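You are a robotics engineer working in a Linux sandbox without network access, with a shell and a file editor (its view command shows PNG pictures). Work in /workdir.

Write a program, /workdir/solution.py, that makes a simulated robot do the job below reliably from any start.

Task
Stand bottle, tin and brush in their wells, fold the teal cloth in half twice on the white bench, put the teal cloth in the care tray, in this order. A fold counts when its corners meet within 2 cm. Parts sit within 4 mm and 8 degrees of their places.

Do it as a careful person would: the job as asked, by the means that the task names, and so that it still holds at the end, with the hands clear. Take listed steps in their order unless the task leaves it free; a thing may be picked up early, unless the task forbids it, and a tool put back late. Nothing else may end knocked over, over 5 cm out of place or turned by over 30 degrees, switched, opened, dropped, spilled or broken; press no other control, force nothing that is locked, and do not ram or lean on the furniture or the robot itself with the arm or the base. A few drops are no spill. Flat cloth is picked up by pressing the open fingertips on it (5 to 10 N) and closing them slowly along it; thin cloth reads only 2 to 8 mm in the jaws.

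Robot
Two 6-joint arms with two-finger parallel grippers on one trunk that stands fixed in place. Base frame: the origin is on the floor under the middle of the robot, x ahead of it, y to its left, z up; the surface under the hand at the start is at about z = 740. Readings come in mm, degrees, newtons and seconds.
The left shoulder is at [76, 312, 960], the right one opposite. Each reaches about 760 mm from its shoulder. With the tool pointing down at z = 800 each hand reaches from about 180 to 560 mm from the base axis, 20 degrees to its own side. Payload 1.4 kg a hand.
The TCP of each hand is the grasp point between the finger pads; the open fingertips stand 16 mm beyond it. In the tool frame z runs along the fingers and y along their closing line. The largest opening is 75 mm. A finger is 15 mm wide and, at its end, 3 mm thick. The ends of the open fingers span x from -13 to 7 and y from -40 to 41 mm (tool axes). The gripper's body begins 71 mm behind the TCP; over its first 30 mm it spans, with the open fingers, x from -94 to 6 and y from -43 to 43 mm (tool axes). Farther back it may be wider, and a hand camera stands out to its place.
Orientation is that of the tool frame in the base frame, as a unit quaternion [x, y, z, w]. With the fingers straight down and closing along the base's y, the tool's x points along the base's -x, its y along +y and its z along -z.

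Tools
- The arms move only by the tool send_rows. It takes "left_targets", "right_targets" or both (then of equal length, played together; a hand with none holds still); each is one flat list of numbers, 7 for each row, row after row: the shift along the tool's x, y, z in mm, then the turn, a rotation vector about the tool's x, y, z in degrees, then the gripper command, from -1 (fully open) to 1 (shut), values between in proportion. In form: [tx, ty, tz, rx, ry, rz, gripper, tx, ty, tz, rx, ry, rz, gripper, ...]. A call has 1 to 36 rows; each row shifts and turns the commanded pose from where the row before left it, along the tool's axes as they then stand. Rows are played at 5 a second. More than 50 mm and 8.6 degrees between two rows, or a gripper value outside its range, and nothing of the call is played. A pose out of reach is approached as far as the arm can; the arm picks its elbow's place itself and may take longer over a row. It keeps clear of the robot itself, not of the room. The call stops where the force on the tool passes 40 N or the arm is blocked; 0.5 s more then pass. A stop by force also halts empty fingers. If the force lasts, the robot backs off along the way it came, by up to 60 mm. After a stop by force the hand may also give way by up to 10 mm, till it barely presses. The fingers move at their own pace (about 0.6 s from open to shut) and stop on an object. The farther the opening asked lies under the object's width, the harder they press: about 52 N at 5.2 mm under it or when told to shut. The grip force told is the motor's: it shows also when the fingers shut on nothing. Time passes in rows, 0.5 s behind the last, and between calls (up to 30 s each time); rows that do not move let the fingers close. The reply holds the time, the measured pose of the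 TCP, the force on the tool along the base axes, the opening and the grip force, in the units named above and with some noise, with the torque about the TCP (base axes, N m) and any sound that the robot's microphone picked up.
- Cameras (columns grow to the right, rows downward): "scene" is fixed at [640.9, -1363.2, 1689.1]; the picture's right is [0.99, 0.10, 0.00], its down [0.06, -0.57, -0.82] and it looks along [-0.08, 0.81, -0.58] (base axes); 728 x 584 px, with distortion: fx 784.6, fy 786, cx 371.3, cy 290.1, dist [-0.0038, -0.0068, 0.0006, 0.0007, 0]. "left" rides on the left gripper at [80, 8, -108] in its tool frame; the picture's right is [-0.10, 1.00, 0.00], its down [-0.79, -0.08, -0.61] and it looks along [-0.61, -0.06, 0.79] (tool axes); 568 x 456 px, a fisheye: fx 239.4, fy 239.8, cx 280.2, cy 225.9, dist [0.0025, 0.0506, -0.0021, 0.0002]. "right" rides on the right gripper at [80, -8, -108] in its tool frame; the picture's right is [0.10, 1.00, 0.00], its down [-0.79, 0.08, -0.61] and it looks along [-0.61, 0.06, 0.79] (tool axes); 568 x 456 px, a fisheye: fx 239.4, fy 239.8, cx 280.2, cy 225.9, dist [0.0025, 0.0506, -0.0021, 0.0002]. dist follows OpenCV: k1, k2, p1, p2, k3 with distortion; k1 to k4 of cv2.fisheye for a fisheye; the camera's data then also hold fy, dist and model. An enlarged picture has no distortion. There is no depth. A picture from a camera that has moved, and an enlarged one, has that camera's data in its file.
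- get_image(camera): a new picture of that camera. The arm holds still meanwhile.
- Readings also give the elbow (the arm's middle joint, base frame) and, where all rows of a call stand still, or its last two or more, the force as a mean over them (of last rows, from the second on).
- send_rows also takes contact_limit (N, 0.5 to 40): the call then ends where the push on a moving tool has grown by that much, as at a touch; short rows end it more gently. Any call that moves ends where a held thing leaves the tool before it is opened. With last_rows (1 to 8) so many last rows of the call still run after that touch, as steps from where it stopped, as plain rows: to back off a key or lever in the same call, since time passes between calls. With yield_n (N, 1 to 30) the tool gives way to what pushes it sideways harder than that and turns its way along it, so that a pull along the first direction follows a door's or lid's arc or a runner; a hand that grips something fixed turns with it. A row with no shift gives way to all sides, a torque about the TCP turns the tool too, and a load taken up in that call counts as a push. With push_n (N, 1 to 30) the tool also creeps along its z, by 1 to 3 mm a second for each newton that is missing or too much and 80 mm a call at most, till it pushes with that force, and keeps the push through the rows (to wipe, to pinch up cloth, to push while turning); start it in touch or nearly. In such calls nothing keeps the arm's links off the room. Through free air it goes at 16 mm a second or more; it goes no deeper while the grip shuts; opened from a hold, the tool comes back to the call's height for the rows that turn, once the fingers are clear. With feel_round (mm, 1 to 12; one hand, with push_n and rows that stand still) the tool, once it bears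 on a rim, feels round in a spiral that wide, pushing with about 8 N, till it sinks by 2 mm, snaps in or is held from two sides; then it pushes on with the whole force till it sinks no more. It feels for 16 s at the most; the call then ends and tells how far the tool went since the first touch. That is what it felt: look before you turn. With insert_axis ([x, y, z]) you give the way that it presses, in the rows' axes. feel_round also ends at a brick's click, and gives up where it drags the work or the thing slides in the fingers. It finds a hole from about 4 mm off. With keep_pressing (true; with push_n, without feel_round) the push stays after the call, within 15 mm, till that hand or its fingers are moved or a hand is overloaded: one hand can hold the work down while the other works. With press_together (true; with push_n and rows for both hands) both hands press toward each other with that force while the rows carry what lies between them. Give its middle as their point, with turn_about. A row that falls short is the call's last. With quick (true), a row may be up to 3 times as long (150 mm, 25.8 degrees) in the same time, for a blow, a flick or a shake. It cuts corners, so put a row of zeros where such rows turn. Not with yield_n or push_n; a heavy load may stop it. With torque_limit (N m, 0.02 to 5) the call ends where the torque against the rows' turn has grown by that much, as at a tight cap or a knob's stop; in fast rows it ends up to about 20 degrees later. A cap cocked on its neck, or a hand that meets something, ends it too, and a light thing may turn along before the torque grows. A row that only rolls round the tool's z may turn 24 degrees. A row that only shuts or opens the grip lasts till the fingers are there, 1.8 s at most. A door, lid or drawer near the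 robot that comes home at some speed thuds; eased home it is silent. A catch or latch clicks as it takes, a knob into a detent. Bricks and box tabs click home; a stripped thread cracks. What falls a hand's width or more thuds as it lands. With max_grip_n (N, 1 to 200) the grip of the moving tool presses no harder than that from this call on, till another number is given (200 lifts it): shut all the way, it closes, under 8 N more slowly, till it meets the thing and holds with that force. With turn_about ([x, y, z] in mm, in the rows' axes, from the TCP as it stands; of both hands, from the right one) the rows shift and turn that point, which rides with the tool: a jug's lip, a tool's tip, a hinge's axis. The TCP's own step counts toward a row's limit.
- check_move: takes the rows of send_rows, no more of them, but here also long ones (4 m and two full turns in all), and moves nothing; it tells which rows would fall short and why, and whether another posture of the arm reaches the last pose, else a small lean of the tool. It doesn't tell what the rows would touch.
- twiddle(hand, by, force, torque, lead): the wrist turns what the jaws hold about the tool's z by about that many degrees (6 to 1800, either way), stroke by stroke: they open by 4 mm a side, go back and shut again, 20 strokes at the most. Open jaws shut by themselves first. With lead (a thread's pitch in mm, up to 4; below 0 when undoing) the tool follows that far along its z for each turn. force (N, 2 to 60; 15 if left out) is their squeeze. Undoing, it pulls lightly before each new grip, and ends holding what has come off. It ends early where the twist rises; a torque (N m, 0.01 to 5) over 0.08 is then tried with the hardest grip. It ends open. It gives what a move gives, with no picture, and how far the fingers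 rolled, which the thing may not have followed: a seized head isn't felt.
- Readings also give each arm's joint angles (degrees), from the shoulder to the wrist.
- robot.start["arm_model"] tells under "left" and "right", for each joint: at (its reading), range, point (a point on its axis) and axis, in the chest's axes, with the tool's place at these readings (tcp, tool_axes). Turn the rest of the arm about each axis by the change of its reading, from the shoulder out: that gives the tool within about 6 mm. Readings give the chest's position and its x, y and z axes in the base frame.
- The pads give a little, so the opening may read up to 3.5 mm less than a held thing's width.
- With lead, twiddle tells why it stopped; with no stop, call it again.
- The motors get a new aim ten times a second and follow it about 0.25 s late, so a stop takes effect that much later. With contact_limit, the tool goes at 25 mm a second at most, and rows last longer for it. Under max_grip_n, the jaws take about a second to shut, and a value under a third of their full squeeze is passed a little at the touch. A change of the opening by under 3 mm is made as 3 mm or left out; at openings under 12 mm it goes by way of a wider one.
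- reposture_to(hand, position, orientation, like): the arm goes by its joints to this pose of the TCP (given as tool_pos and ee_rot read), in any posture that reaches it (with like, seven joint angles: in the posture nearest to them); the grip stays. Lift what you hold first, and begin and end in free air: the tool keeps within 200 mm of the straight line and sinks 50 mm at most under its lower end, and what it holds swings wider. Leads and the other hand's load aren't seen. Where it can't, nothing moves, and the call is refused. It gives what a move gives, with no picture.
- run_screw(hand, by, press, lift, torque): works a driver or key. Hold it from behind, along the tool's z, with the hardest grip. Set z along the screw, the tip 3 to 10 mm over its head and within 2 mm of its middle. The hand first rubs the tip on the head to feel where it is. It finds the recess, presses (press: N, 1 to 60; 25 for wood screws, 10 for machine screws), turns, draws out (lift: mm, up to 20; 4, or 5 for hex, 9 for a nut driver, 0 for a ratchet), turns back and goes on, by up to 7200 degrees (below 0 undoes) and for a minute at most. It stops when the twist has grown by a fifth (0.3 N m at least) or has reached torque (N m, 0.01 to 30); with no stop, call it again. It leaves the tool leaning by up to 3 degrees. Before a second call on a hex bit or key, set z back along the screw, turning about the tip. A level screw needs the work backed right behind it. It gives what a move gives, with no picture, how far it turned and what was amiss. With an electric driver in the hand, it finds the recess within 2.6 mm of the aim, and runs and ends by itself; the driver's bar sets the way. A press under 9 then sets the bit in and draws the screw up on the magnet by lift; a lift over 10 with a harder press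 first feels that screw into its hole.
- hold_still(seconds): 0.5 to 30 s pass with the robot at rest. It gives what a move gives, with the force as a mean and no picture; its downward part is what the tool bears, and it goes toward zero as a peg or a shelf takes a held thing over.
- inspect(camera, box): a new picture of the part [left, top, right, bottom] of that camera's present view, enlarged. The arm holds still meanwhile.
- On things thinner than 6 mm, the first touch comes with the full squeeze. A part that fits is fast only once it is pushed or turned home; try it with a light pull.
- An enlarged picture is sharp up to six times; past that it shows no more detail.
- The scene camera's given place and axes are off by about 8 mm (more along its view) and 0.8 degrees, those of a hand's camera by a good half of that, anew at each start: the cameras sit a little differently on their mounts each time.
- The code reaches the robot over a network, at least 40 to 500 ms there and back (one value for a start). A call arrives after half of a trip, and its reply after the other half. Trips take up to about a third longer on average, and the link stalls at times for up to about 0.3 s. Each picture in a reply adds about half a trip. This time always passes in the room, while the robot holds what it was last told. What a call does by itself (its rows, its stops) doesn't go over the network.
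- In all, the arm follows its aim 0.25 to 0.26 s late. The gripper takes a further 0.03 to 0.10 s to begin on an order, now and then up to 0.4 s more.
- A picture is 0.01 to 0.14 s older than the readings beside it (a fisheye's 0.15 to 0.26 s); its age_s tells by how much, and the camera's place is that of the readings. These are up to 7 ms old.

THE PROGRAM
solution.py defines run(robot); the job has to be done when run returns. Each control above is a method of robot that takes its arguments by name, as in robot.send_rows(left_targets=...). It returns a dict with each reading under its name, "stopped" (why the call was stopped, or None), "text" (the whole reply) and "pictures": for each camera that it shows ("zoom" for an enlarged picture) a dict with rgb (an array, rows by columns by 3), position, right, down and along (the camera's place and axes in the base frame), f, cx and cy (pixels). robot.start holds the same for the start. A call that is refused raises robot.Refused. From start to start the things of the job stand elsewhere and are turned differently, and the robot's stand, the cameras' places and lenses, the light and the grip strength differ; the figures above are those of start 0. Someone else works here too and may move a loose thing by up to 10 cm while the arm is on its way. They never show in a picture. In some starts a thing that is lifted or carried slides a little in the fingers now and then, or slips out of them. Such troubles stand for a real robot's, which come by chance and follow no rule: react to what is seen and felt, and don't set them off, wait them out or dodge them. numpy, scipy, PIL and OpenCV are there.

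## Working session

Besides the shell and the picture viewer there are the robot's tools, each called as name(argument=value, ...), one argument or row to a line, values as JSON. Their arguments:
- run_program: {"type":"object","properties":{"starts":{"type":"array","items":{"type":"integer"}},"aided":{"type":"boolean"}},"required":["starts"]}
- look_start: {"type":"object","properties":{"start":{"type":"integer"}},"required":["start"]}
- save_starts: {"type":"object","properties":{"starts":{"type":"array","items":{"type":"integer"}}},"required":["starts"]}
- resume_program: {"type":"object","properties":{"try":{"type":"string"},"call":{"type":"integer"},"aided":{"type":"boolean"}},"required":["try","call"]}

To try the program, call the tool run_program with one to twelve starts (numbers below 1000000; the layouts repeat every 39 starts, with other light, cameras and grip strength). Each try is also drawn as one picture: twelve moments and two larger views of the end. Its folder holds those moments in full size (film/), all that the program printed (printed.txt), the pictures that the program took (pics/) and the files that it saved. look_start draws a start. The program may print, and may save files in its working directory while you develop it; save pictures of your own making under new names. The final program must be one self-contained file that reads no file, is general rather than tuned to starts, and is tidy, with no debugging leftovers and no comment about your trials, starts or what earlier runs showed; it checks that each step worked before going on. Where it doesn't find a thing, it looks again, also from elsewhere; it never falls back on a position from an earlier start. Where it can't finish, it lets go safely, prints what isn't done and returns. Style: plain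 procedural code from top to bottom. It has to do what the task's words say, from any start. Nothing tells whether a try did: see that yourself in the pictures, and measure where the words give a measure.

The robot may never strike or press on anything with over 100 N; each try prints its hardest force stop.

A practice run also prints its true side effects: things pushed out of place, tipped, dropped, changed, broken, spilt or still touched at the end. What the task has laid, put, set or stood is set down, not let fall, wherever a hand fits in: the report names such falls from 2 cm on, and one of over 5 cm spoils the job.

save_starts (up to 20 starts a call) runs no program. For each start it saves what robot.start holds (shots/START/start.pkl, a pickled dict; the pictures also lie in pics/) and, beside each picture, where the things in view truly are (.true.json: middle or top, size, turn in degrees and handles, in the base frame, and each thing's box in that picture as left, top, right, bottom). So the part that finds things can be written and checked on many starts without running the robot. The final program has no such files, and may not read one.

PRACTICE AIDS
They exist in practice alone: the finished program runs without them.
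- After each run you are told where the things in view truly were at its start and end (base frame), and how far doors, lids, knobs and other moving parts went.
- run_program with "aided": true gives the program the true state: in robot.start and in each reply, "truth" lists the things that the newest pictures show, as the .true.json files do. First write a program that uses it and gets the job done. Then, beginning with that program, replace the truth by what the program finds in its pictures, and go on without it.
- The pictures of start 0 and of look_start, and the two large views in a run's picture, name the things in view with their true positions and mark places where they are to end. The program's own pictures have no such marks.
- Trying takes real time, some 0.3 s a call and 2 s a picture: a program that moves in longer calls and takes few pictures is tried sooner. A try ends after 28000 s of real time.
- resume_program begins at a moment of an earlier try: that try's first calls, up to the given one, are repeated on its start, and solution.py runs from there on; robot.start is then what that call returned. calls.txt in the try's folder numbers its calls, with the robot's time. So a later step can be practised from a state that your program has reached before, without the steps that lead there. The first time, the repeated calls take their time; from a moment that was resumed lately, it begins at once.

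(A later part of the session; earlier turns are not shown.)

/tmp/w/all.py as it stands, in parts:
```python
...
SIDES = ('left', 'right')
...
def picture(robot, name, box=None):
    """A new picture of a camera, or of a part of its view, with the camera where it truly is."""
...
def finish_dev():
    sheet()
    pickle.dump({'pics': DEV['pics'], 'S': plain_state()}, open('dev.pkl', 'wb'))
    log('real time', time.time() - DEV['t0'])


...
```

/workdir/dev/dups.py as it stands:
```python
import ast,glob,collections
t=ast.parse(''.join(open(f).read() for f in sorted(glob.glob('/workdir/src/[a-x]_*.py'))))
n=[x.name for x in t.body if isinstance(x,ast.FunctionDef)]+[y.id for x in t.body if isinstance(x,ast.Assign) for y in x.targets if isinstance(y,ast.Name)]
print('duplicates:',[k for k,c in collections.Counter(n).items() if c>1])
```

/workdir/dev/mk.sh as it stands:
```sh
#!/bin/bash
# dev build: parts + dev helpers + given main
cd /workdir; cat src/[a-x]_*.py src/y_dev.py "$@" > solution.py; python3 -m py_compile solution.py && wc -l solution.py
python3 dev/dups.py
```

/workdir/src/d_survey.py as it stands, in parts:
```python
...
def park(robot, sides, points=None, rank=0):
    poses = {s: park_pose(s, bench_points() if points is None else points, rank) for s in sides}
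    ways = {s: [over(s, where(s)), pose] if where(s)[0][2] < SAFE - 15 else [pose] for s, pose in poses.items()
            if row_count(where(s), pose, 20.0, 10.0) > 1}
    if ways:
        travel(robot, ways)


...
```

```bash
cd /workdir && cat src/y_dev.py; ls runs | tail -30; cat runs/099_start3037/printed.txt runs/099_start3041/printed.txt; tail -30 runs/099_start3037/calls.txt; nproc
```

```text
# ---- dev helpers
import time, pickle
DEV = {'log': open('log.txt', 'w'), 'pics': [], 'snaps': [], 't0': time.time()}
np.set_printoptions(suppress=True, precision=1, linewidth=200)


def log(*a):
    print(*a, file=DEV['log'], flush=True)


def say(*a):
    print(*a); log(*a)


def note(reply):
    if 'left_tool_pos' in reply:
        S['last'] = reply
    if 'truth' in reply:
        DEV['truth'] = reply['truth']
    DEV['calls'] = DEV.get('calls', -1) + 1
    return reply


def log_play(paths, options):
    r = S['last']
    for s in paths:
        p, R = reading(s)
        log(f"  #{DEV['calls']} t{r['t']} {s[0]} n{len(paths[s])} p{where(s)[0]} d{p - S['aim'][s][0]} dR{vec_of(R @ S['aim'][s][1].T)} F{force(s)} w{width(s)} g{r[s + '_grasp_force']}", options or '', r['stopped'] or '')
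    extra = [l for l in r['text'].split('\n') if not l.startswith(('left_', 'right_', 'chest', 't:', 'right joints', 'left joints', 'stopped'))]
    extra = [l for l in extra if not l.startswith('stops so far')]
    if extra: log('     TEXT', extra)


def log_picture(name, cam):
    DEV['pics'].append((DEV['calls'], name, {k: v for k, v in cam.items() if k != 'rgb'}, {t['name'] + ('_top' if 'top' in t else ''): t for t in DEV.get('truth', [])}))
    log(f"  #{DEV['calls']} picture {name}", 'zoom' if 'model' not in cam else '')


def log_learn(cam, righted, seen):
    side = cam['side']
    if seen:
        log('  learn', side, 'before', seen[0] - cam['position'], vec_of(seen[1].T @ axes_of(cam)), 'after', seen[0] - righted['position'], vec_of(seen[1].T @ axes_of(righted)), 'tips', len(S['tips'][side]), S['errors'][side])
    else:
        log('  learn', side, 'nothing')


def truth(name, key='centre'):
    for t in DEV.get('truth', []):
        if name in t['name'] and key in t:
            return t


def snap(robot, centre, half):
    DEV['snaps'].append(close_up(robot, 'scene', around(np.array(centre, float), half))['rgb'])


def hand_snap(robot, side):
    DEV['snaps'].append(picture(robot, side)['rgb'])


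def tip_snap(robot, side):
    DEV['snaps'].append(picture(robot, side, [184, 130, 384, 290])['rgb'])


def sheet(cols=5, w=340, name='sheet.png'):
    ims = []
    for i in DEV['snaps']:
        k = min(w / i.shape[1], w * .8 / i.shape[0]); im = np.zeros((int(w * .8), w, 3), np.uint8)
        j = cv2.resize(i[:, :, ::-1], (int(i.shape[1] * k), int(i.shape[0] * k)), interpolation=cv2.INTER_AREA)
        im[:j.shape[0], :j.shape[1]] = j[:im.shape[0], :im.shape[1]]; cv2.putText(im, str(len(ims)), (4, 18), 0, .6, (0, 0, 255), 2); ims.append(im)
    while len(ims) % cols: ims.append(ims[0] * 0)
    if ims: cv2.imwrite(name, np.vstack([np.hstack(ims[i:i + cols]) for i in range(0, len(ims), cols)]))


def true_corners(tag='', out=None):
    t = truth('cloth')
    if not t: return None
    c = np.array(t['own_corners'])
    (out or log)(tag, 'CLOTH', c.astype(int).tolist(), 'top', t['top_z'], 'open', t['lies_open'], 'd03 %.0f d12 %.0f d01 %.0f d23 %.0f d02 %.0f d13 %.0f' % tuple(norm(c[i] - c[j]) for i, j in ((0, 3), (1, 2), (0, 1), (2, 3), (0, 2), (1, 3))))
    return c


def plain_state():
    return {k: v for k, v in S.items() if k not in ('last', 'cloth_view')}


def finish_dev():
    sheet()
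    pickle.dump({'pics': DEV['pics'], 'S': plain_state()}, open('dev.pkl', 'wb'))
    log('real time', time.time() - DEV['t0'])


NAMES = {'bottle': 'polish bottle', 'tin': 'wax tin', 'brush': 'upholstery brush'}


def log_fit(kind, name, pose, agree, change=None):
    t = truth(NAMES[name]) if kind != 'well' else None
    mid = pose[0] + pose[1][:, 2] * BLOCKS[name][-1][4] / 2
    DEV['pics'][-1][2]['tag'] = (kind, name, pose)
    log('  FIT', kind, name, np.round(agree, 2).tolist(), 'foot', pose[0], 'tilt', np.degrees(pose[1][:2, 2]), '' if change is None else f'change {change[0]} {vec_of(change[1])}',
        '' if not t else f"true {t['centre']} tilt {t['tilt']} err {mid - t['centre']}")


def log_cloth(tag, *more):
    t = truth('cloth')
    cams = [m for m in more if isinstance(m, dict) and 'rgb' in m]
    more = [m for m in more if not (isinstance(m, dict) and 'rgb' in m)]
    if cams: DEV['snaps'].append(cams[0]['rgb'])
    if tag == 'measured': more += [S['corners'][:, :2].astype(int).tolist(), side_lengths(S['corners'])]
    log(tag, *more)
    if t:
        c = np.array(t['own_corners'], float)
        if 'T' not in DEV:
            m = S['corners'][:, :2]; a = c[:, :2] - c[:, :2].mean(0); b = m - m.mean(0)
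            ang = np.degrees(np.arctan2(np.sum(a[:, 0] * b[:, 1] - a[:, 1] * b[:, 0]), np.sum(a * b)))
            DEV['T'] = (rotv([0, 0, ang]), at(c.mean(0), 0), at(m.mean(0), 0))
        R, a, b = DEV['T']; c = (c - a) @ R.T + b
        log('   TRUE', np.round(c).astype(int).tolist(), 'top', t['top_z'], 'open', t['lies_open'], 'd03 %.0f d12 %.0f d01 %.0f d23 %.0f d02 %.0f d13 %.0f' % tuple(norm(c[i] - c[j]) for i, j in ((0, 3), (1, 2), (0, 1), (2, 3), (0, 2), (1, 3))))


def dev_grips(robot, sides):
    for s in sides:
        DEV['snaps'].append(picture(robot, s, [150, 110, 410, 320])['rgb'])


def dev_top(robot, side, middle, yaw):
    set_grip(robot, [side], 75)
    carry(robot, {side: [(at(middle, BENCH + 110) - 10 * along(yaw), yaw)]})
    wait(robot, [side])
    cam = picture(robot, side)
    grid = level_grid(np.zeros(3), (130, 130), 0.8)[::-1, ::-1].transpose(1, 0, 2) @ rotv([0, 0, yaw]).T + at(middle, BENCH + 8) - 26 * along(yaw + 90)
    im = sample(cam['rgb'], project(cam, grid)).copy()
    im[::25, ::25] = 255, 0, 0
    DEV['snaps'].append(im)


def dev_rel(robot, tag, centre=None, half=150):
    t = truth('cloth')
    snap(robot, centre if centre is not None else np.array(t['centre'], float), half)
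    t = truth('cloth')
    if t:
        c = np.array(t['own_corners'], float)
        say(tag, 'c3', c[3].astype(int).tolist(), str((c[:3] - c[3]).astype(int).tolist()).replace(', ', ','), 'max %.0f' % norm(c[:, None] - c[None]).max())


def resumed(robot):
    import os, re
    n = int(re.search(r'start(\d+)', os.getcwd()).group(1))
    begin(robot)
    S.update(SAVED[n])
    for camera in ('scene', *SIDES): picture(robot, camera)
    DEV['T'] = (np.eye(3), np.zeros(3), np.zeros(3))
    return n


def force(side):
    return np.array(S['last'][side + '_contact_force'], float)
097_start3029
097_start3030
097_start3031
097_start3032
097_start3033
097_start3034
098_start3004
098_start3005
098_start3006
098_start3008
098_start3010
098_start3011
098_start3021
098_start3024
098_start3026
098_start3028
098_start3029
098_start3034
099_start3035
099_start3036
099_start3037
099_start3038
099_start3039
099_start3040
099_start3041
099_start3042
099_start3043
099_start3044
099_start3045
099_start3046
Not done: stand the brush in its well; fold the cloth in half; fold it in half again; put it in the tray
Not done: stand the tin in its well; stand the brush in its well; fold the cloth in half; fold it in half again; put it in the tray
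187 232.3 s send_rows
188 232.6 s get_image
189 233.3 s inspect
190 237.6 s send_rows
191 241.2 s send_rows
192 242.2 s send_rows
193 242.5 s get_image
194 242.8 s inspect
195 244.4 s send_rows
196 245.3 s send_rows
197 245.6 s get_image
198 245.9 s inspect
199 246.3 s get_image
200 247.0 s inspect
201 251.1 s send_rows
202 253.3 s send_rows
203 254.3 s send_rows
204 254.5 s get_image
205 254.9 s inspect
206 256.6 s send_rows
207 257.6 s send_rows
208 257.8 s get_image
209 258.2 s inspect
210 259.7 s send_rows
211 260.9 s send_rows
212 261.1 s inspect
213 263.2 s send_rows
214 267.7 s send_rows
215 267.9 s get_image
216 268.7 s inspect
2
```

```bash
cd /workdir && cat > dev/m43.py <<'EOF'


job = run


def fold_and_stow(robot):
    park(robot, SIDES)
    picture(robot, 'scene')
    return 0


def run(robot):
    try:
        job(robot)
    finally:
        finish_dev()
EOF
dev/mk.sh dev/m43.py; cat src/d_survey.py | sed -n 1,140p
```

```text
2464 solution.py
duplicates: []


# ---------------------------------------------------------------- the cloth and the tray in pictures

CLOTH_SIDE = 343.0
CLOTH_LEVEL = BENCH + 1.5
TEAL = 0.22
TRAY_HALF = (145.0, 111.0)
TRAY_FLOOR = BENCH + 4.0
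# For each well: its middle along and across the tray, its rim's height over the bench, its outer half sizes and corner radius.
WELLS = {'bottle': (110.0, 81.5, 24.0, 25.0, 25.0, 25.0),
         'tin': (110.0, 23.5, 17.0, 29.0, 29.0, 29.0),
         'brush': (110.0, -58.0, 18.0, 19.4, 44.4, 2.5)}


def in_tray(tray, points):
    """Points given along, across and over the tray (x, y, yaw), in the base frame."""
    return np.asarray(points, float) @ rotv([0, 0, tray[2]]).T + at(tray, BENCH)


def tray_edges():
    """Points on the tray's top edge and on the wells' rims, their inward normals, and which belong to rims."""
    points, inward = rounded_box(*TRAY_HALF, 12.0, 5.0)
    parts = [(points + 23.0 * UP, inward, np.zeros(len(points), bool))]
    for x, y, z, hx, hy, r in WELLS.values():
        points, inward = rounded_box(hx, hy, r, 3.0)
        parts.append((points + [x, y, z], inward, np.ones(len(points), bool)))
    return [np.concatenate(column) for column in zip(*parts)]


def tray_hits(cam, tray, reach, rims=True):
    """The tray's edges as found in a picture: model points, pixels and normals."""
    local, inward, rim = tray_edges()
    points, inward = in_tray(tray, local), inward @ rotv([0, 0, tray[2]]).T
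    tangents = np.cross(inward, UP)
    light = colours(cam).mean(2)
    hits, n, rise = edge_search(cam, -light, points, tangents, inward, reach)
    ok = ~rim & (rise > 0.04) & (np.sum(unit(cam['position'] - points) * inward, 1) > 0.1)
    ok &= (sample(light, hits - 3 * n) > 0.5) & (sample(light, hits + 3 * n) < 0.7)
    if rims:
        rim_hits, rim_n, rise = edge_search(cam, light, points, tangents, inward, reach)
        hits[rim], n[rim] = rim_hits[rim], rim_n[rim]
        ok |= rim & (rise > 0.012) & (sample(light, rim_hits + 3 * rim_n) < 0.8)
    ok &= ~behind_hand(cam, hits)
    return local[ok], hits[ok], n[ok], rim[ok]


def spot_tray(cam):
    """The tray as the grey rectangle with bench all round it: x, y and yaw, or None."""
    res = 4.0
    grid = level_grid(np.array([520.0, 0.0, BENCH + 14]), (480, 760), res)
    c = sample(colours(cam), project(cam, grid))
    light, teal = c.mean(2), tealness(c) > 0.2
    plain = (np.ptp(c, axis=2) < 0.45 * c.max(2)) & ~teal
    square = level_grid(np.zeros(3), (220, 220), res)
    best = (0.0, None)
    for limit in (0.6, 0.7, 0.88):
        grey, bench = (plain & (light > limit - 0.5) & (light < limit)).astype(np.float32), ((light > limit) | teal).astype(np.float32)
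        for yaw in range(-90, 90, 5):
            d = np.max(np.abs(square @ rotv([0, 0, yaw]))[..., :2] - TRAY_HALF, axis=2)
            inside, ring = (d < -4).astype(np.float32), ((d > 6) & (d < 34)).astype(np.float32)
            score = cv2.filter2D(grey, -1, inside / inside.sum(), borderType=cv2.BORDER_CONSTANT)
            score *= cv2.filter2D(bench, -1, ring / ring.sum(), borderType=cv2.BORDER_CONSTANT)
            k = np.unravel_index(np.argmax(score), score.shape)
            if score[k] > best[0]:
                best = score[k], np.array([*grid[k][:2], yaw])
    log('tray score', best)  #DEV
    return best[1] if best[0] > 0.5 else None


def fit_tray(cam, tray, reaches):
    """The tray's place fitted to its edges, and how many points on the wells' rims agree with it."""
    start, agree = np.array(tray, float), 0
    for reach in reaches:
        local, hits, n, rim = tray_hits(cam, tray, reach, rims=reach < 6)
        if len(local) < 20:
            return tray, 0
        fit = least_squares(lambda x: np.r_[np.sum((project(cam, in_tray(x, local)) - hits) * n, 1), (x - start) / 20],
                            tray, loss='cauchy', f_scale=max(0.7, reach / 5))
        tray, agree = fit.x, int(np.sum(rim & (np.abs(fit.fun[:-3]) < 1.5)))
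    return tray, agree


def cloth_mask(cam):
    """The largest teal patch of a picture, with the pale sheen on its creases."""
    mask = cv2.morphologyEx((tealness(colours(cam)) > cam.get('teal', TEAL)).astype(np.uint8), cv2.MORPH_OPEN, np.ones((3, 3)))
    size = 2 * int(cam['f'] / 260) + 1
    mask = cv2.morphologyEx(mask, cv2.MORPH_CLOSE, np.ones((size, size)))
    count, labels, stats, _ = cv2.connectedComponentsWithStats(mask)
    return labels == 1 + np.argmax(stats[1:, cv2.CC_STAT_AREA]) if count > 1 else mask > 0


def cloth_rim(cam, step=2.0):
    """Evenly spaced points counterclockwise round the cloth as seen, and which of them lie against bare bench."""
    contours = cv2.findContours(cloth_mask(cam).astype(np.uint8), cv2.RETR_EXTERNAL, cv2.CHAIN_APPROX_NONE)[0]
    if not contours or max(len(c) for c in contours) < 60:
        return np.zeros((0, 3)), np.zeros(0, bool)
    uv = gaussian_filter1d(max(contours, key=len)[:, 0].astype(float), 1.2, axis=0, mode='wrap')
    points = on_level(cam, uv, CLOTH_LEVEL)
    if cv2.contourArea(points[:, :2].astype(np.float32), True) < 0:
        points = points[::-1]
    arc = np.r_[0, np.cumsum(norm(np.diff(points, axis=0)))]
    marks = np.linspace(0, arc[-1], int(np.clip(arc[-1] / step, 20, 3000)), endpoint=False)
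    points = np.stack([np.interp(marks, arc, points[:, i]) for i in range(3)], -1)
    hits, _, ok = cloth_hits(cam, points, rim_tangents(points), 3)
    return np.where(ok[:, None], on_level(cam, hits, CLOTH_LEVEL), points), ok


def rim_tangents(points):
    return unit(np.roll(points, -2, 0) - np.roll(points, 2, 0))


def cloth_hits(cam, points, tangents, reach):
    c = colours(cam)
    hits, n, rise = edge_search(cam, -c[..., 0], points, tangents, np.cross(UP, tangents), reach)
    inner, outer = sample(c, hits + 4 * n), sample(c, hits - 4 * n)
    return hits, n, (rise > 0.03) & (tealness(inner) > cam.get('teal', TEAL) - 0.02) & (tealness(outer) < 0.12) & (outer[:, 0] > 0.42)


def rim_corner(points, ok, toward):
    """The cloth's corner that stands out most in this direction, and whether both its edges are in plain view."""
    k = int(np.argmax(points @ toward))
    lines, seen = [], True
    for sense in (-1, 1):
        span = (k + sense * np.arange(2, 11)) % len(points)
        mid = points[span, :2].mean(0)
        normal = np.linalg.svd(points[span, :2] - mid)[2][1]
        lines.append([*normal, normal @ mid])
        seen &= bool(ok[span].mean() > 0.6)
    lines = np.array(lines)
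    if abs(np.linalg.det(lines[:, :2])) > 0.5:
        corner = at(np.linalg.solve(lines[:, :2], lines[:, 2]), CLOTH_LEVEL)
        if norm(corner - points[k]) < 6:
            return corner, seen
    return points[k], False


def rim_corners(points, ok):
    """The four corners (near left, near right, far right, far left) and which of them are in plain view."""
    yaw = wrap(cv2.minAreaRect(points[:, :2].astype(np.float32))[2], 90)
```

run_program(
  starts=[3037,3041],
  aided=true,
)

```text
start 3037: the program ran to its end; ended at 269 s after 219 calls; force stops 1, the hardest at 40 N; side effects: none; picture: runs/100_start3037/film.png
truly, at the start (base frame, mm): polish bottle middle [292.0, 376.0, 797.0], turned 74.0 degrees; wax tin middle [446.0, 465.0, 756.0], turned -152.0 degrees; upholstery brush middle [643.0, 392.0, 758.0], turned 28.0 degrees; teal cloth middle [419.0, 97.0, 741.0], its own corners [[255.0, 286.0, 741.0], [234.0, -57.0, 741.0], [574.0, -84.0, 741.0], [596.0, 258.0, 741.0]], 100% lying open; white bench top [545.0, 85.0, 740.0], turned -90.0 degrees; care tray top [361.0, -225.0, 744.0], turned -90.0 degrees; care tray middle [395.0, -225.0, 752.0], turned -90.0 degrees
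truly, at the end (base frame, mm): polish bottle middle [506.0, -144.0, 801.0], turned -14.0 degrees; wax tin middle [505.0, -202.0, 760.0], turned 170.0 degrees; upholstery brush middle [735.0, 387.0, 758.0], turned 26.0 degrees; teal cloth middle [419.0, 97.0, 741.0], its own corners [[255.0, 286.0, 741.0], [234.0, -57.0, 741.0], [574.0, -84.0, 741.0], [596.0, 258.0, 741.0]], 100% lying open; white bench top [545.0, 85.0, 740.0], turned -90.0 degrees; care tray top [361.0, -225.0, 744.0], turned -90.0 degrees; care tray middle [395.0, -225.0, 752.0], turned -90.0 degrees
Not done: stand the brush in its well; fold the cloth in half; fold it in half again; put it in the tray

start 3041: the program ran to its end; ended at 311 s after 257 calls; force stops 0; side effects: none; picture: runs/100_start3041/film.png
truly, at the start (base frame, mm): polish bottle middle [377.0, 232.0, 797.0], turned -61.0 degrees; wax tin middle [712.0, 150.0, 756.0], turned 19.0 degrees; upholstery brush middle [538.0, 304.0, 758.0], turned -164.0 degrees; teal cloth middle [458.0, 11.0, 741.0], its own corners [[269.0, 175.0, 741.0], [297.0, -167.0, 741.0], [637.0, -147.0, 741.0], [610.0, 195.0, 741.0]], 100% lying open; white bench top [595.0, -15.0, 740.0], turned -90.0 degrees; care tray top [411.0, -325.0, 744.0], turned -90.0 degrees; care tray middle [445.0, -325.0, 752.0], turned -90.0 degrees
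truly, at the end (base frame, mm): polish bottle middle [556.0, -244.0, 801.0], turned -135.0 degrees; wax tin middle [555.0, -303.0, 760.0], turned 12.0 degrees; upholstery brush middle [556.0, -384.0, 762.0], turned -90.0 degrees; teal cloth middle [458.0, 11.0, 741.0], its own corners [[269.0, 175.0, 741.0], [297.0, -167.0, 741.0], [637.0, -147.0, 741.0], [610.0, 195.0, 741.0]], 100% lying open; white bench top [595.0, -15.0, 740.0], turned -90.0 degrees; care tray top [411.0, -325.0, 744.0], turned -90.0 degrees; care tray middle [445.0, -325.0, 752.0], turned -90.0 degrees
Not done: fold the cloth in half; fold it in half again; put it in the tray
```

```bash
cd /workdir; grep -n "PLAN\|FIT free\|spot\|DONE\|stopped\|force" runs/100_start3037/log.txt | tail -40; echo; grep -n "PLAN\|DONE\|spot" runs/100_start3041/log.txt; grep -n "N\b.*push\|passes\|40 N\|Stopped\|over " runs/100_start3037/log.txt | head
```

```text
63:  FIT free brush [0.96] foot [646.4 382.2 740.8] tilt [ 1.1 -1.7]  true [643.0, 392.0, 758.0] tilt 0 err [  3.7 -10.3   0.8]
65:spot bottle scene False [295. 369. 740.] 0.878160653621122
67:  FIT free bottle [0.86] foot [295.1 370.2 740. ] tilt [ 0.4 -0.7]  true [292.0, 376.0, 797.0] tilt 0 err [ 3.5 -6.6 -0. ]
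68:PLAN bottle left 25.194593791437637 [295.1 370.2 740. ] [386.5 -11.9 741.5]
74:  FIT free bottle [0.87] foot [292.2 370.9 738.4] tilt [-0.2 -0.5]  true [292.0, 376.0, 797.0] tilt 0 err [ 0.  -5.7 -1.6]
79:  FIT free bottle [0.83] foot [293.2 370.4 737.5] tilt [-0.  -0.5]  true [292.0, 376.0, 797.0] tilt 0 err [ 1.2 -6.1 -2.5]
83:  FIT free bottle [0.82] foot [294.6 370.4 737.6] tilt [-0.  -0.5]  true [292.0, 376.0, 797.0] tilt 0 err [ 2.6 -6.1 -2.4]
102:  #75 t92.7 l n3 p[383.3 -11.7 813.1] d[-2.3 -0.6  9.5] dR[-0.2  0.5 -0.2] F[ 5.7 -4.1  0. ] w38.5 g50.0 {'contact_limit': 25} stopped in row 2 (left hand): the force on the tool passed its limit at 40 N (the readings are from after the stop); the commanded pose is now the measured one
106:PLAN bottle right 25.2401826646706 [385.5 -14.7 741.5] [ 505.3 -151.4  744. ]
113:  FIT free bottle [0.91] foot [384.1  -8.4 741. ] tilt [-0.4 -0.4]  true [383.0, -2.0, 798.0] tilt 0 err [ 0.6 -6.8  0. ]
118:  FIT free bottle [0.9] foot [383.4  -7.7 741.4] tilt [-0.5 -0.4]  true [383.0, -2.0, 798.0] tilt 0 err [-0.  -6.1  0.4]
122:  FIT free bottle [0.95] foot [382.3  -7.  740.6] tilt [-0.5 -0.3]  true [383.0, -2.0, 798.0] tilt 0 err [-1.2 -5.3 -0.4]
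153:  FIT free bottle [0.98] foot [ 503.8 -153.4  741.9] tilt [0.4 0.7]  true [506.0, -144.0, 801.0] tilt 0 err [-1.8 -8.7 -2.1]
155:DONE bottle 141.9
158:spot tin scene False [449.5 459.  740. ] 0.9789385646618122
160:  FIT free tin [0.96] foot [450.1 457.1 739.7] tilt [0.2 0. ]  true [446.0, 465.0, 756.0] tilt 0 err [ 4.2 -7.9 -0.3]
161:PLAN tin left 25.71150060319541 [450.1 457.1 739.7] [386.5 -11.9 741.5]
167:  FIT free tin [0.97] foot [447.  460.7 739.9] tilt [ 0.3 -0.6]  true [446.0, 465.0, 756.0] tilt 0 err [ 1.1 -4.5 -0.1]
172:  FIT free tin [0.96] foot [448.3 459.8 739.6] tilt [ 0.4 -0.6]  true [446.0, 465.0, 756.0] tilt 0 err [ 2.4 -5.3 -0.4]
176:  FIT free tin [0.99] foot [450.2 457.9 739.5] tilt [ 0.4 -0.7]  true [446.0, 465.0, 756.0] tilt 0 err [ 4.3 -7.3 -0.5]
200:PLAN tin right 23.356804557090896 [392.1 -16.1 741.5] [ 504.9 -209.4  744. ]
207:  FIT free tin [0.64] foot [391.3 -13.8 741.2] tilt [0.1 0.1]  true [392.0, -7.0, 757.0] tilt 0 err [-0.6 -6.8  0.2]
212:  FIT free tin [0.74] foot [390.3 -13.4 740.6] tilt [0.2 0. ]  true [392.0, -7.0, 757.0] tilt 0 err [-1.7 -6.3 -0.4]
216:  FIT free tin [0.8] foot [389.8 -13.  740.1] tilt [0.3 0.2]  true [392.0, -7.0, 757.0] tilt 0 err [-2.1 -6.  -0.9]
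246:  FIT free tin [0.98] foot [ 501.7 -212.8  740. ] tilt [0.6 0.5]  true [505.0, -202.0, 760.0] tilt 0 err [ -3.1 -10.7  -4. ]
248:DONE tin 229.6
251:spot brush scene False [646.5 381.5 740. ] 0.9883853951907264
253:  FIT free brush [0.96] foot [646.4 382.2 740.8] tilt [ 1.1 -1.6]  true [643.0, 392.0, 758.0] tilt 0 err [  3.7 -10.3   0.8]
254:PLAN brush left 23.197058920656133 [646.4 382.2 740.8] [386.5 -11.9 741.5]
260:  FIT free brush [0.99] foot [645.  387.9 741.7] tilt [ 0.1 -1.4]  true [643.0, 392.0, 758.0] tilt 0 err [ 2.  -4.6  1.7]
265:  FIT free brush [0.0] foot [645.  387.9 741.7] tilt [ 0.1 -1.4]  true [735.0, 387.0, 758.0] tilt 0 err [-90.    0.4   1.7]
267:spot brush left False [731.9 378.1 740. ] 0.9990105387849627
269:  FIT free brush [0.98] foot [734.9 380.1 741.7] tilt [ 0.2 -0.2]  true [735.0, 387.0, 758.0] tilt 0 err [-0.1 -7.   1.7]
270:PLAN brush left 2.4818306862231143 [734.9 380.1 741.7] [386.5 -11.9 741.5]
276:  FIT free brush [1.0] foot [738.9 378.5 742.4] tilt [-0.2 -0.5]  true [735.0, 387.0, 758.0] tilt 0 err [ 3.8 -8.6  2.4]
281:  FIT free brush [1.0] foot [740.8 376.9 741.7] tilt [-0.3 -0.1]  true [735.0, 387.0, 758.0] tilt 0 err [  5.7 -10.1   1.7]
285:  FIT free brush [0.0] foot [740.8 376.9 741.7] tilt [-0.3 -0.1]  true [735.0, 387.0, 758.0] tilt 0 err [  5.7 -10.1   1.7]
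289:spot brush scene False [736.8 375.8 740. ] 0.9958822981511186
291:  FIT free brush [0.94] foot [738.5 376.2 740.8] tilt [ 0.9 -1.6]  true [735.0, 387.0, 758.0] tilt 0 err [  3.8 -11.3   0.8]
292:PLAN brush left -89.34780030141766 [738.5 376.2 740.8] [386.5 -11.9 741.5]

53:spot bottle scene False [388. 234. 740.] 0.9109343928844966
57:spot tin scene False [724.  151.5 740. ] 0.9955220873775806
61:spot brush scene False [551.5 304.5 740. ] 0.9993414129255488
65:spot bottle scene False [389.5 234.  740. ] 0.9110913811142644
68:PLAN bottle left 25.154238798887523 [389.7 234.1 740. ] [376.1 -14.6 741.5]
105:PLAN bottle right 25.2401826646706 [376.  -16.3 741.5] [ 567.1 -241.8  744. ]
152:DONE bottle 134.2
155:spot tin scene False [724.  151.5 740. ] 0.9955220873775806
158:PLAN tin left 21.984889802953465 [725.2 151.2 739.9] [376.1 -14.6 741.5]
194:PLAN tin right 23.010948190983623 [376.3 -15.4 741.5] [ 567.  -299.8  744. ]
243:DONE tin 221.6
246:spot brush scene False [552.4 304.2 740. ] 0.9993414129255488
249:PLAN brush left 24.86881681272662 [550.8 305.4 740.3] [436.1 -89.6 741.5]
286:PLAN brush right 20.232336009551958 [437.8 -91.9 741.5] [ 566.9 -381.3  744. ]
334:DONE brush 306.0
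102:  #75 t92.7 l n3 p[383.3 -11.7 813.1] d[-2.3 -0.6  9.5] dR[-0.2  0.5 -0.2] F[ 5.7 -4.1  0. ] w38.5 g50.0 {'contact_limit': 25} stopped in row 2 (left hand): the force on the tool passed its limit at 40 N (the readings are from after the stop); the commanded pose is now the measured one
```

```bash
cd /workdir && sed -n 84,104p runs/100_start3037/log.txt | cut -c1-260; echo ...; sed -n 268,296p runs/100_start3037/log.txt | cut -c1-300; ls runs/100_start3037/pics | grep png | tail -14
```

```text
  #59 t71.9 l n1 p[292.  368.3 804.7] d[-1.8 -2.1 -0.2] dR[-0.   0.4  0.2] F[-0.6 -0.1  1.1] w75.0 g0.0  
  #60 t73.7 l n1 p[291.8 368.4 804.1] d[-2.1 -2.1 -0.7] dR[-0.2  0.6  0.2] F[-1.1 -0.3  0. ] w38.5 g50.0  
  #61 t75.6 l n5 p[289.  366.1 834.1] d[-3.2 -2.3 -4.5] dR[-0.3  0.8 -0.1] F[ 4.3  2.3 -3.2] w38.5 g49.9  
  #62 t76.5 l n1 p[288.7 366.3 838.3] d[-3.5 -2.2 -4. ] dR[-0.3  0.8 -0.1] F[-1.7  0.1 -3.1] w38.5 g49.6  
  #63 picture left zoom
  #64 picture left zoom
  FIT held bottle [0.68, 0.71] foot [291.2 368.  771.3] tilt [ 1.5 -0.2] change [0.9 0.8 0.1] [ 0.   0.5 -0.2] true [289.0, 375.0, 831.0] tilt 1 err [ 3.7 -7.2 -2.7]
  #65 t79.7 l n4 p[300.9 318.9 839.4] d[-2.6 -2.3 -2.5] dR[-0.7  0.7 -0.1] F[ 0.1 -0.1 -2.3] w38.5 g50.1  
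  #66 t81.7 l n6 p[322.3 225.7 838.4] d[-4.1 -1.  -3.4] dR[-0.   1.   0.1] F[-2.5  1.3 -2. ] w38.5 g50.2  
  #67 t83.7 l n6 p[346.6 132.5 839.4] d[-2.6  0.1 -2.6] dR[0.2 0.5 0.3] F[-2.9  2.6 -1.2] w38.5 g50.4  
  #68 t85.6 l n6 p[371.5  39.7 840.7] d[-0.6  1.5 -2.5] dR[0.2 0.6 0.4] F[-3.2  2.4 -0.8] w38.5 g49.9  
  #69 t87.1 l n4 p[383.2  -7.1 840.4] d[-0.2  2.  -2.8] dR[0.6 0.3 0.5] F[-2.5  2.4 -1.2] w38.5 g50.0  
  #70 t88.1 l n1 p[383.1  -8.6 838.8] d[-0.6  2.4 -3.3] dR[0.5 0.7 0.4] F[ 2.3 -0.9 -0.7] w38.5 g49.2  
  #71 picture left 
  #72 picture left zoom
  FIT held bottle [0.99, 0.99] foot [385.  -11.7 772.8] tilt [-0.1  0.6] change [-0.5 -0.8  0.9] [ 0.1 -0.6 -0.2] true [383.0, 0.0, 823.0] tilt 1 err [  1.9 -11.1   6.8]
  #73 t90.5 l n4 p[384.4 -10.6 820.1] d[-0.9  1.4 -0.9] dR[0.2 0.7 0.1] F[-4.9  3.8  0.5] w38.5 g50.4  
  #74 t91.6 l n2 p[383.8 -10.9 813.5] d[-1.9  0.2  1. ] dR[-0.1  0.6 -0.1] F[ 1.3 -0.5  1.7] w38.5 g50.4  
  #75 t92.7 l n3 p[383.3 -11.7 813.1] d[-2.3 -0.6  9.5] dR[-0.2  0.5 -0.2] F[ 5.7 -4.1  0. ] w38.5 g50.0 {'contact_limit': 25} stopped in row 2 (left hand): the force on the tool passed its limit at 40 N (the readings are from after the stop); the commanded po
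  #76 t93.7 l n1 p[384.1 -10.9 813.1] d[0.7 0.8 1.5] dR[-0.  -0.1  0.1] F[ 2.5 -1.1  1.1] w38.5 g50.0  
  #77 t95.0 l n2 p[383.8 -10.6 812.8] d[0.4 1.1 1.2] dR[ 0.1 -0.   0.1] F[ 0.8 -0.8 -0.1] w53.7 g0.0  
...
  #203 picture left zoom
  FIT free brush [0.98] foot [734.9 380.1 741.7] tilt [ 0.2 -0.2]  true [735.0, 387.0, 758.0] tilt 0 err [-0.1 -7.   1.7]
PLAN brush left 2.4818306862231143 [734.9 380.1 741.7] [386.5 -11.9 741.5]
  #204 t251.8 l n1 p[615.8 370.4 814.8] d[ 0.7 -0.2  1.6] dR[ 0.1 -0.1 -0.2] F[ 1.4 -0.8  0.3] w75.0 g0.1  
  #205 t253.4 l n4 p[698.1 362.  917.2] d[3. 1. 2.] dR[-0.1 -0.   0.5] F[-10.6   0.5  -0.7] w75.0 g0.1  
  #206 t254.3 l n1 p[699.8 362.3 922. ] d[4.  1.  6.1] dR[-0.2 -0.7  0.3] F[6.7 0.7 2.3] w75.0 g0.0  
  #207 picture left 
  #208 picture left zoom
  FIT free brush [1.0] foot [738.9 378.5 742.4] tilt [-0.2 -0.5]  true [735.0, 387.0, 758.0] tilt 0 err [ 3.8 -8.6  2.4]
  #209 t256.8 l n4 p[700.1 360.6 805.4] d[1.1 1.6 2.9] dR[ 0.1 -0.5 -0. ] F[10.3  1.1 -1.3] w75.0 g0.1  
  #210 t257.7 l n1 p[699.9 361.1 804.6] d[0.5 1.5 1.2] dR[-0.1 -0.1  0.1] F[-0.3 -0.1  1.2] w75.0 g0.0  
  #211 picture left 
  #212 picture left zoom
  FIT free brush [1.0] foot [740.8 376.9 741.7] tilt [-0.3 -0.1]  true [735.0, 387.0, 758.0] tilt 0 err [  5.7 -10.1   1.7]
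  #213 t259.8 l n3 p[720.8 366.1 776.3] d[-2.9 -0.9 -6.3] dR[0.2 0.7 0.2] F[-2.1 -1.   1. ] w75.0 g0.1  
  #214 t260.9 l n2 p[731.4 374.  769.9] d[ -5.2  -0.2 -12.7] dR[0.1 1.5 0.2] F[11.6  1.3 -3.5] w75.0 g0.1  
  #215 picture left zoom
  FIT free brush [0.0] foot [740.8 376.9 741.7] tilt [-0.3 -0.1]  true [735.0, 387.0, 758.0] tilt 0 err [  5.7 -10.1   1.7]
  #216 t263.4 l n6 p[702.7 360.  811.7] d[ 4.8  2.1 14.9] dR[ 0.4 -2.9 -0.1] F[-4.4 -0.5 -1.1] w75.0 g0.1  
  #217 t268.1 l n19 p[250.8 303.8 998.4] d[ 0.6  3.5 -1.9] dR[ 0.3 -0.8 -0. ] F[-1.2 -1.8 -2.5] w75.0 g0.0  
  #218 picture scene 
spot brush scene False [736.8 375.8 740. ] 0.9958822981511186
  #219 picture scene zoom
  FIT free brush [0.94] foot [738.5 376.2 740.8] tilt [ 0.9 -1.6]  true [735.0, 387.0, 758.0] tilt 0 err [  3.8 -11.3   0.8]
PLAN brush left -89.34780030141766 [738.5 376.2 740.8] [386.5 -11.9 741.5]
real time 392.61547231674194
220_zoom.png
224_left.png
225_zoom.png
229_left.png
230_zoom.png
231_left.png
232_zoom.png
236_left.png
237_zoom.png
240_left.png
241_zoom.png
245_zoom.png
248_scene.png
249_zoom.png
```

```bash
cd /workdir && cat src/e_things.py; ls runs/099_start3041/pics | grep png | tail -14; tail -25 runs/099_start3041/calls.txt
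```

```text
# ---------------------------------------------------------------- bottle, tin, brush and their wells in pictures

def lathe(profile):
    return np.array([r * along(a) + z * UP for r, z in profile for a in range(0, 360, 6)])


def brush_back(hx=40.0, hy=15.4, bottom=16.3, top=36.0, r=5.3):
    ball = [np.cos(np.radians(e)) * along(a) + np.sin(np.radians(e)) * UP for a in range(0, 360, 15) for e in range(-90, 91, 15)]
    middles = [[sx * (hx - r), sy * (hy - r), z] for sx in (-1, 1) for sy in (-1, 1) for z in (bottom + r, top - r)]
    return (np.array(middles)[:, None] + r * np.array(ball)).reshape(-1, 3)


def share(c, i, j):
    return (c[..., i] - c[..., j]) / (c[..., i] + c[..., j] + 0.06)


def lid_shade(c):
    return np.sqrt(np.maximum(share(c, 0, 1), 0.0) + 0.03)


def wood_shade(c):
    redness = np.maximum(share(c, 0, 1) - 1.3 * share(c, 1, 2), 0.0)
    return np.maximum(share(c, 0, 2) - 2 * redness, 0.0)


def cap_shade(c):
    return 0.5 * share(c, 1, 0) - 0.6 * np.sqrt(c[..., 2])


def body_shade(c):
    return np.sqrt(c[..., 0])


# The parts of each thing that stand out: their points, what rises toward their inside, and up to which height their outline shows.
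PARTS = {'bottle': [(lathe([(11.8, 96.1), (11.8, 112.7), (10.5, 114.0)]), cap_shade, 200),
                    (lathe([(19.3, 0.0), (20.3, 1.0), (20.3, 72.0)]), body_shade, 71)],
         'tin': [(lathe([(22.0, 32.0)]), lid_shade, 200), (lathe([(23.2, 0.7), (23.2, 20.0)]), body_shade, 19)],
         'brush': [(brush_back(), wood_shade, 200)]}
TIN_FROM_BELOW = [(lathe([(23.2, 0.7), (24.0, 21.0), (24.0, 31.0)]), body_shade, 200)]
# The share of the brush's length and width that the ends of its bristles take up.
BRISTLE_SPREAD = 0.9


def is_green(c):
    return (share(c, 1, 0) > 0.1) & (share(c, 1, 2) > 0.0)


def is_pale(c):
    return (np.abs(share(c, 0, 1)) < 0.09) & (np.abs(share(c, 1, 2)) < 0.09) & (c[..., 1] > 0.4)


def is_red(c):
    return (share(c, 0, 1) > 0.1) & (share(c, 0, 1) > 1.6 * share(c, 1, 2))


def is_wood(c):
    return (share(c, 1, 2) > 0.09) & (share(c, 0, 1) > 0.05) & (share(c, 0, 1) < 1.6 * share(c, 1, 2))


def is_plain(c):
    return share(c, 0, 2) < 0.1


def hoops(rings, hx=0.0, hy=0.0):
    """Points and normals on rings (radius, height, slope of the normal) round a level rectangle."""
    points, normals = [], []
    for r, z, slope in rings:
        ring, inward = rounded_box(hx + r, hy + r, r, max(r / 2.5, hx / 4))
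        points.append(ring + z * UP)
        normals.append(np.sin(np.radians(slope)) * UP - np.cos(np.radians(slope)) * inward)
    return np.concatenate(points), np.concatenate(normals)


# The patches of colour on and round each thing: points, normals, colour, and the share of them that has it.
PATCHES = {'bottle': [(*hoops([(7, 114, 90), (11.8, 100, 0), (11.8, 109, 0)]), is_green, 1.0),
                      (*hoops([(19, 79, 25), (16.5, 85, 35)]), is_pale, 1.0),
                      (*hoops([(20.3, 65, 0)]), is_green, 0.4), (*hoops([(20, 6, 0), (20, 20, 0)]), is_pale, 0.9)],
           'tin': [(*hoops([(11, 32, 90), (19, 32, 90)]), is_red, 1.0), (*hoops([(32, 32, 90)]), is_plain, 0.8)],
           'brush': [(*hoops([(2, 36, 90), (9, 36, 90), (15, 22, 0), (15, 30, 0)], 25), is_wood, 1.0),
                     (*hoops([(42, 30, 90)], 25), is_plain, 0.8)]}


def rests(name, toppled):
    """The ways in which a thing may rest: its foot from the point under its middle, and its axes."""
    if not toppled:
        return [standing(np.zeros(3), yaw) for yaw in (range(0, 180, 10) if name == 'brush' else [0])]
    turns = [rotv([0, 0, yaw]) @ rotv([90, 0, 0]) for yaw in range(0, 360, 10)]
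    return [(THICKNESS[name] / 2 * UP - R[:, 2] * BLOCKS[name][-1][4] / 2, R) for R in turns]


def spot_thing(cam, name, places, toppled=False):
    """The pose at one of these places that best explains the colours of a picture, and how well (0 to 1)."""
    masks = [test(colours(cam)).astype(np.float32) for _, _, test, _ in PATCHES[name]]
    hidden = hand_mask(cam) if 'hand' in cam else np.zeros(masks[0].shape, np.uint8)
    best = None, 0.0
    for foot, R in rests(name, toppled):
        uv = project(cam, places + foot + R @ PATCHES[name][0][0].mean(0))
        keep = in_view(cam, uv)
        keep[keep] = masks[0][uv[keep, 1].astype(int), uv[keep, 0].astype(int)] > 0
        feet = places[keep][:30000] + foot
        score = np.ones(len(feet))
        for (points, normals, _, enough), mask in zip(PATCHES[name], masks):
            if len(feet):
                world = feet[:, None] + points @ R.T
                uv = project(cam, world)
                faced = np.sum(unit(cam['position'] - world) * (normals @ R.T), 2) > 0.25
                shown = faced & in_view(cam, uv) & (sample(hidden, uv) == 0)
                part = ((sample(mask, uv) * shown).sum(1) + 0.5 * enough) / (0.6 * shown.sum(1) + 0.4 * faced.sum(1) + 0.5)
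                score *= faced.any(1) * (0.97 * np.minimum(part / enough, 1.0) + 0.03 * part)
                feet, score = feet[score > 0.25], score[score > 0.25]
        if len(feet) and score.max() > best[1]:
            peak = (score > score.max() - 0.02) & (norm(feet - feet[np.argmax(score)]) < 10)
            best = (feet[peak].mean(0), R), score.max()
    return best


def silhouette(cam, pose, points, count=90):
    """Points on the outline of a convex part, in its own frame, with their pixels and inward normals."""
    uv = project(cam, points @ pose[1].T + pose[0])
    hull = cv2.convexHull(uv.astype(np.float32), returnPoints=False)[:, 0]
    hull = np.r_[hull, hull[0]]
    arc = np.r_[0, np.cumsum(norm(np.diff(uv[hull], axis=0)))]
    marks = np.linspace(0, arc[-1], count, endpoint=False)
    local = np.stack([np.interp(marks, arc, points[hull, i]) for i in range(3)], -1)
    uv = project(cam, local @ pose[1].T + pose[0])
    t = unit(np.roll(uv, -1, 0) - np.roll(uv, 1, 0))
    n = np.stack([-t[:, 1], t[:, 0]], -1)
    return local, uv, n * np.sign(np.sum((uv.mean(0) - uv) * n))


def shifted(pose, x, axes, pivot):
    """The pose shifted by x[:3] and turned about pivot by x[3:], both along axes."""
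    turn = rotv(axes @ x[3:])
    return pivot + turn @ (pose[0] - pivot) + axes @ x[:3], turn @ pose[1]


def fit_edges(cam, pose, edges, spread, axes, pivot, reaches):
    """Fits a pose to what edges finds. Gives it and the share of the edges in view that agree."""
    scale = cam['f'] / norm(pivot - cam['position'])
    x, agree = np.zeros(6), 0.0

    def misfit(x):
        p, R = shifted(pose, x, axes, pivot)
        return np.r_[np.sum((project(cam, local @ R.T + p) - hits) * n, 1) / blur, 2 * x / spread]
    for reach in reaches:
        local, hits, n, sought = edges(shifted(pose, x, axes, pivot), max(reach * scale, 1.5))
        if len(local) < 15:
            return pose, 0.0
        blur = max(0.5, reach * scale / 4)
        fit = least_squares(misfit, x, loss=robust(len(local)), x_scale=spread, max_nfev=20)
        x, agree = fit.x, np.sum(np.abs(fit.fun[:-6]) < 2) / sought
    return shifted(pose, x, axes, pivot), agree


def robust(count):
    """A loss that forgives outliers among the first residuals, but not among the rest."""
    def loss(z):
        out = np.array([np.log1p(z), 1 / (1 + z), -1 / (1 + z) ** 2])
        out[:, count:] = z[count:], np.ones(len(z) - count), np.zeros(len(z) - count)
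        return out
    return loss


def fit_thing(cam, name, pose, spread, axes=np.eye(3), pivot=None, reaches=(5, 3, 1.5, 0.8), sunk=-1.0):
    """Fits a thing's pose to its outline, of which what lies under sunk is hidden. Gives it and the share that agrees."""
    parts = TIN_FROM_BELOW if name == 'tin' and (cam['position'] - pose[0]) @ pose[1][:, 2] < 38 else PARTS[name]
    shades = [shade(colours(cam)) for _, shade, _ in parts]

    def edges(pose, reach):
        found, sought = [], 0
        for (points, shade, top), image in zip(parts, shades):
            local, uv, n = silhouette(cam, pose, points)
            hits, rise = steepest(cam, image, uv, n, reach, either=shade is body_shade)
            shown = (local[:, 2] < top) & (local[:, 2] > sunk) & in_view(cam, uv) & ~behind_hand(cam, uv)
            ok = shown & (rise > 0.014)
            found.append((local[ok], hits[ok], n[ok]))
            sought += shown.sum()
        return (*(np.concatenate(column) for column in zip(*found)), max(sought, 45))
    pivot = pose[0] + 0.5 * BLOCKS[name][-1][4] * pose[1][:, 2] if pivot is None else pivot
    return fit_edges(cam, pose, edges, np.asarray(spread, float), axes, pivot, reaches)


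def well_of(name):
    """The pose of a thing that stands in its well."""
    return standing(in_tray(S['tray'], [*WELLS[name][:2], 4.0]), S['tray'][2] + 90)


def covers(cam, name, pose):
    """The part of a picture that a thing at pose covers."""
    mask, points = np.zeros(cam['rgb'].shape[:2], np.uint8), thing_points(name)
    if name == 'brush':
        points[points[:, 2] == 0] *= BRISTLE_SPREAD
    uv = project(cam, (points * [1.06, 1.06, 1.02] - 0.5 * UP) @ pose[1].T + pose[0])
    return cv2.fillConvexPoly(mask, cv2.convexHull(np.round(uv).astype(np.int32)), 1)


def rim_of(name):
    """Points on both edges of a well's rim, in the tray's frame, and the directions in which the rim lies from them."""
    x, y, z, hx, hy, r = WELLS[name]
    rim, inward = rounded_box(hx, hy, r, 2.5)
    return np.r_[rim, rim + (1.7 if name == 'brush' else 2.55) * inward] + [x, y, z], np.r_[inward, -inward]


def tray_ridges():
    """The same for all the light ridges of the tray."""
    wall, inward = rounded_box(TRAY_HALF[0] - 5, TRAY_HALF[1] - 5, 7.0, 2.5)
    divider = np.array([[77.5, y, 24.0] for y in np.arange(-104, 105, 2.5)])
    parts = [rim_of(name) for name in WELLS] + [(wall + 23.5 * UP, -inward), (divider, np.tile([-1.0, 0, 0], (len(divider), 1)))]
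    return [np.concatenate(column) for column in zip(*parts)]


def fit_well(cam, name, hidden, span=9.0):
    """The pose of a well within span of its place, from the light ridge of its rim, and the share of the rim that agrees."""
    light = np.log(cv2.GaussianBlur(colours(cam).mean(2), (0, 0), 0.8) + 0.03)
    hidden, well = hidden | hand_mask(cam), well_of(name)

    def shows(uv):
        return in_view(cam, uv) & (sample(hidden, uv) == 0)
    points, toward = tray_ridges()
    near = (norm(points[:, :2] - WELLS[name][:2]) < 62) & shows(project(cam, in_tray(S['tray'], points)))
    if near.sum() < 30:
        return well, 0.0
    shifts = np.concatenate([level_grid(z * UP, (span, span), 0.6).reshape(-1, 1, 3) for z in (-2.0, 0.0, 2.0)])
    on, off = (project(cam, in_tray(S['tray'], points[near] + d * toward[near]) + shifts) for d in (0.9, -0.9))
    shown = shows(on) & shows(off)
    rises = np.tanh(3 * (sample(light, on) - sample(light, off))) * shown

    # Little shows of the brush's well, so the long walls round it count less.
    weights = np.where((points[near, 2] == WELLS[name][2]) | (name != 'brush'), 1.0, 0.3)
    score, shifts = rises @ weights / (shown @ weights + 0.2 * weights.sum()), shifts[:, 0]
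    points, toward = rim_of(name)
    local, toward = (in_tray(S['tray'], points) - well[0]) @ well[1], toward @ rotv([0, 0, 90])

    def edges(pose, reach):
        points = local @ pose[1].T + pose[0]
        hits, n, rise = edge_search(cam, light, points, np.cross(toward, UP) @ pose[1].T, toward @ pose[1].T, reach)
        shown = shows(project(cam, points))
        ok = shown & (rise > 0.008)
        return local[ok], hits[ok], n[ok], max(shown.sum(), 50)
    fits, sight_line = [], unit(well[0] - cam['position'])
    for _ in range(5):
        shift = shifts[np.argmax(score)]
        fits.append(fit_edges(cam, (well[0] + shift, well[1]), edges, np.array([4, 4, 3, 0.7, 0.7, 2.0]), np.eye(3),
                              well[0] + local.mean(0)[2] * UP, (1.5, 1.0, 0.6)))
        score[norm(np.cross(shifts - shift, sight_line)) < 2.2] = -np.inf
    return max(fits, key=lambda f: f[1])
136_zoom.png
141_left.png
142_zoom.png
145_left.png
146_zoom.png
147_left.png
148_zoom.png
153_left.png
154_zoom.png
157_left.png
158_zoom.png
162_zoom.png
165_scene.png
166_zoom.png
119 149.0 s send_rows
120 149.2 s get_image
121 149.5 s inspect
122 151.2 s send_rows
123 152.1 s send_rows
124 152.3 s get_image
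125 152.7 s inspect
126 153.0 s get_image
127 153.3 s inspect
128 158.0 s send_rows
129 160.3 s send_rows
130 161.2 s send_rows
131 161.5 s get_image
132 161.8 s inspect
133 163.5 s send_rows
134 164.4 s send_rows
135 164.7 s get_image
136 165.0 s inspect
137 166.4 s send_rows
138 167.5 s send_rows
139 167.7 s inspect
140 169.8 s send_rows
141 174.7 s send_rows
142 174.9 s get_image
143 175.3 s inspect
```

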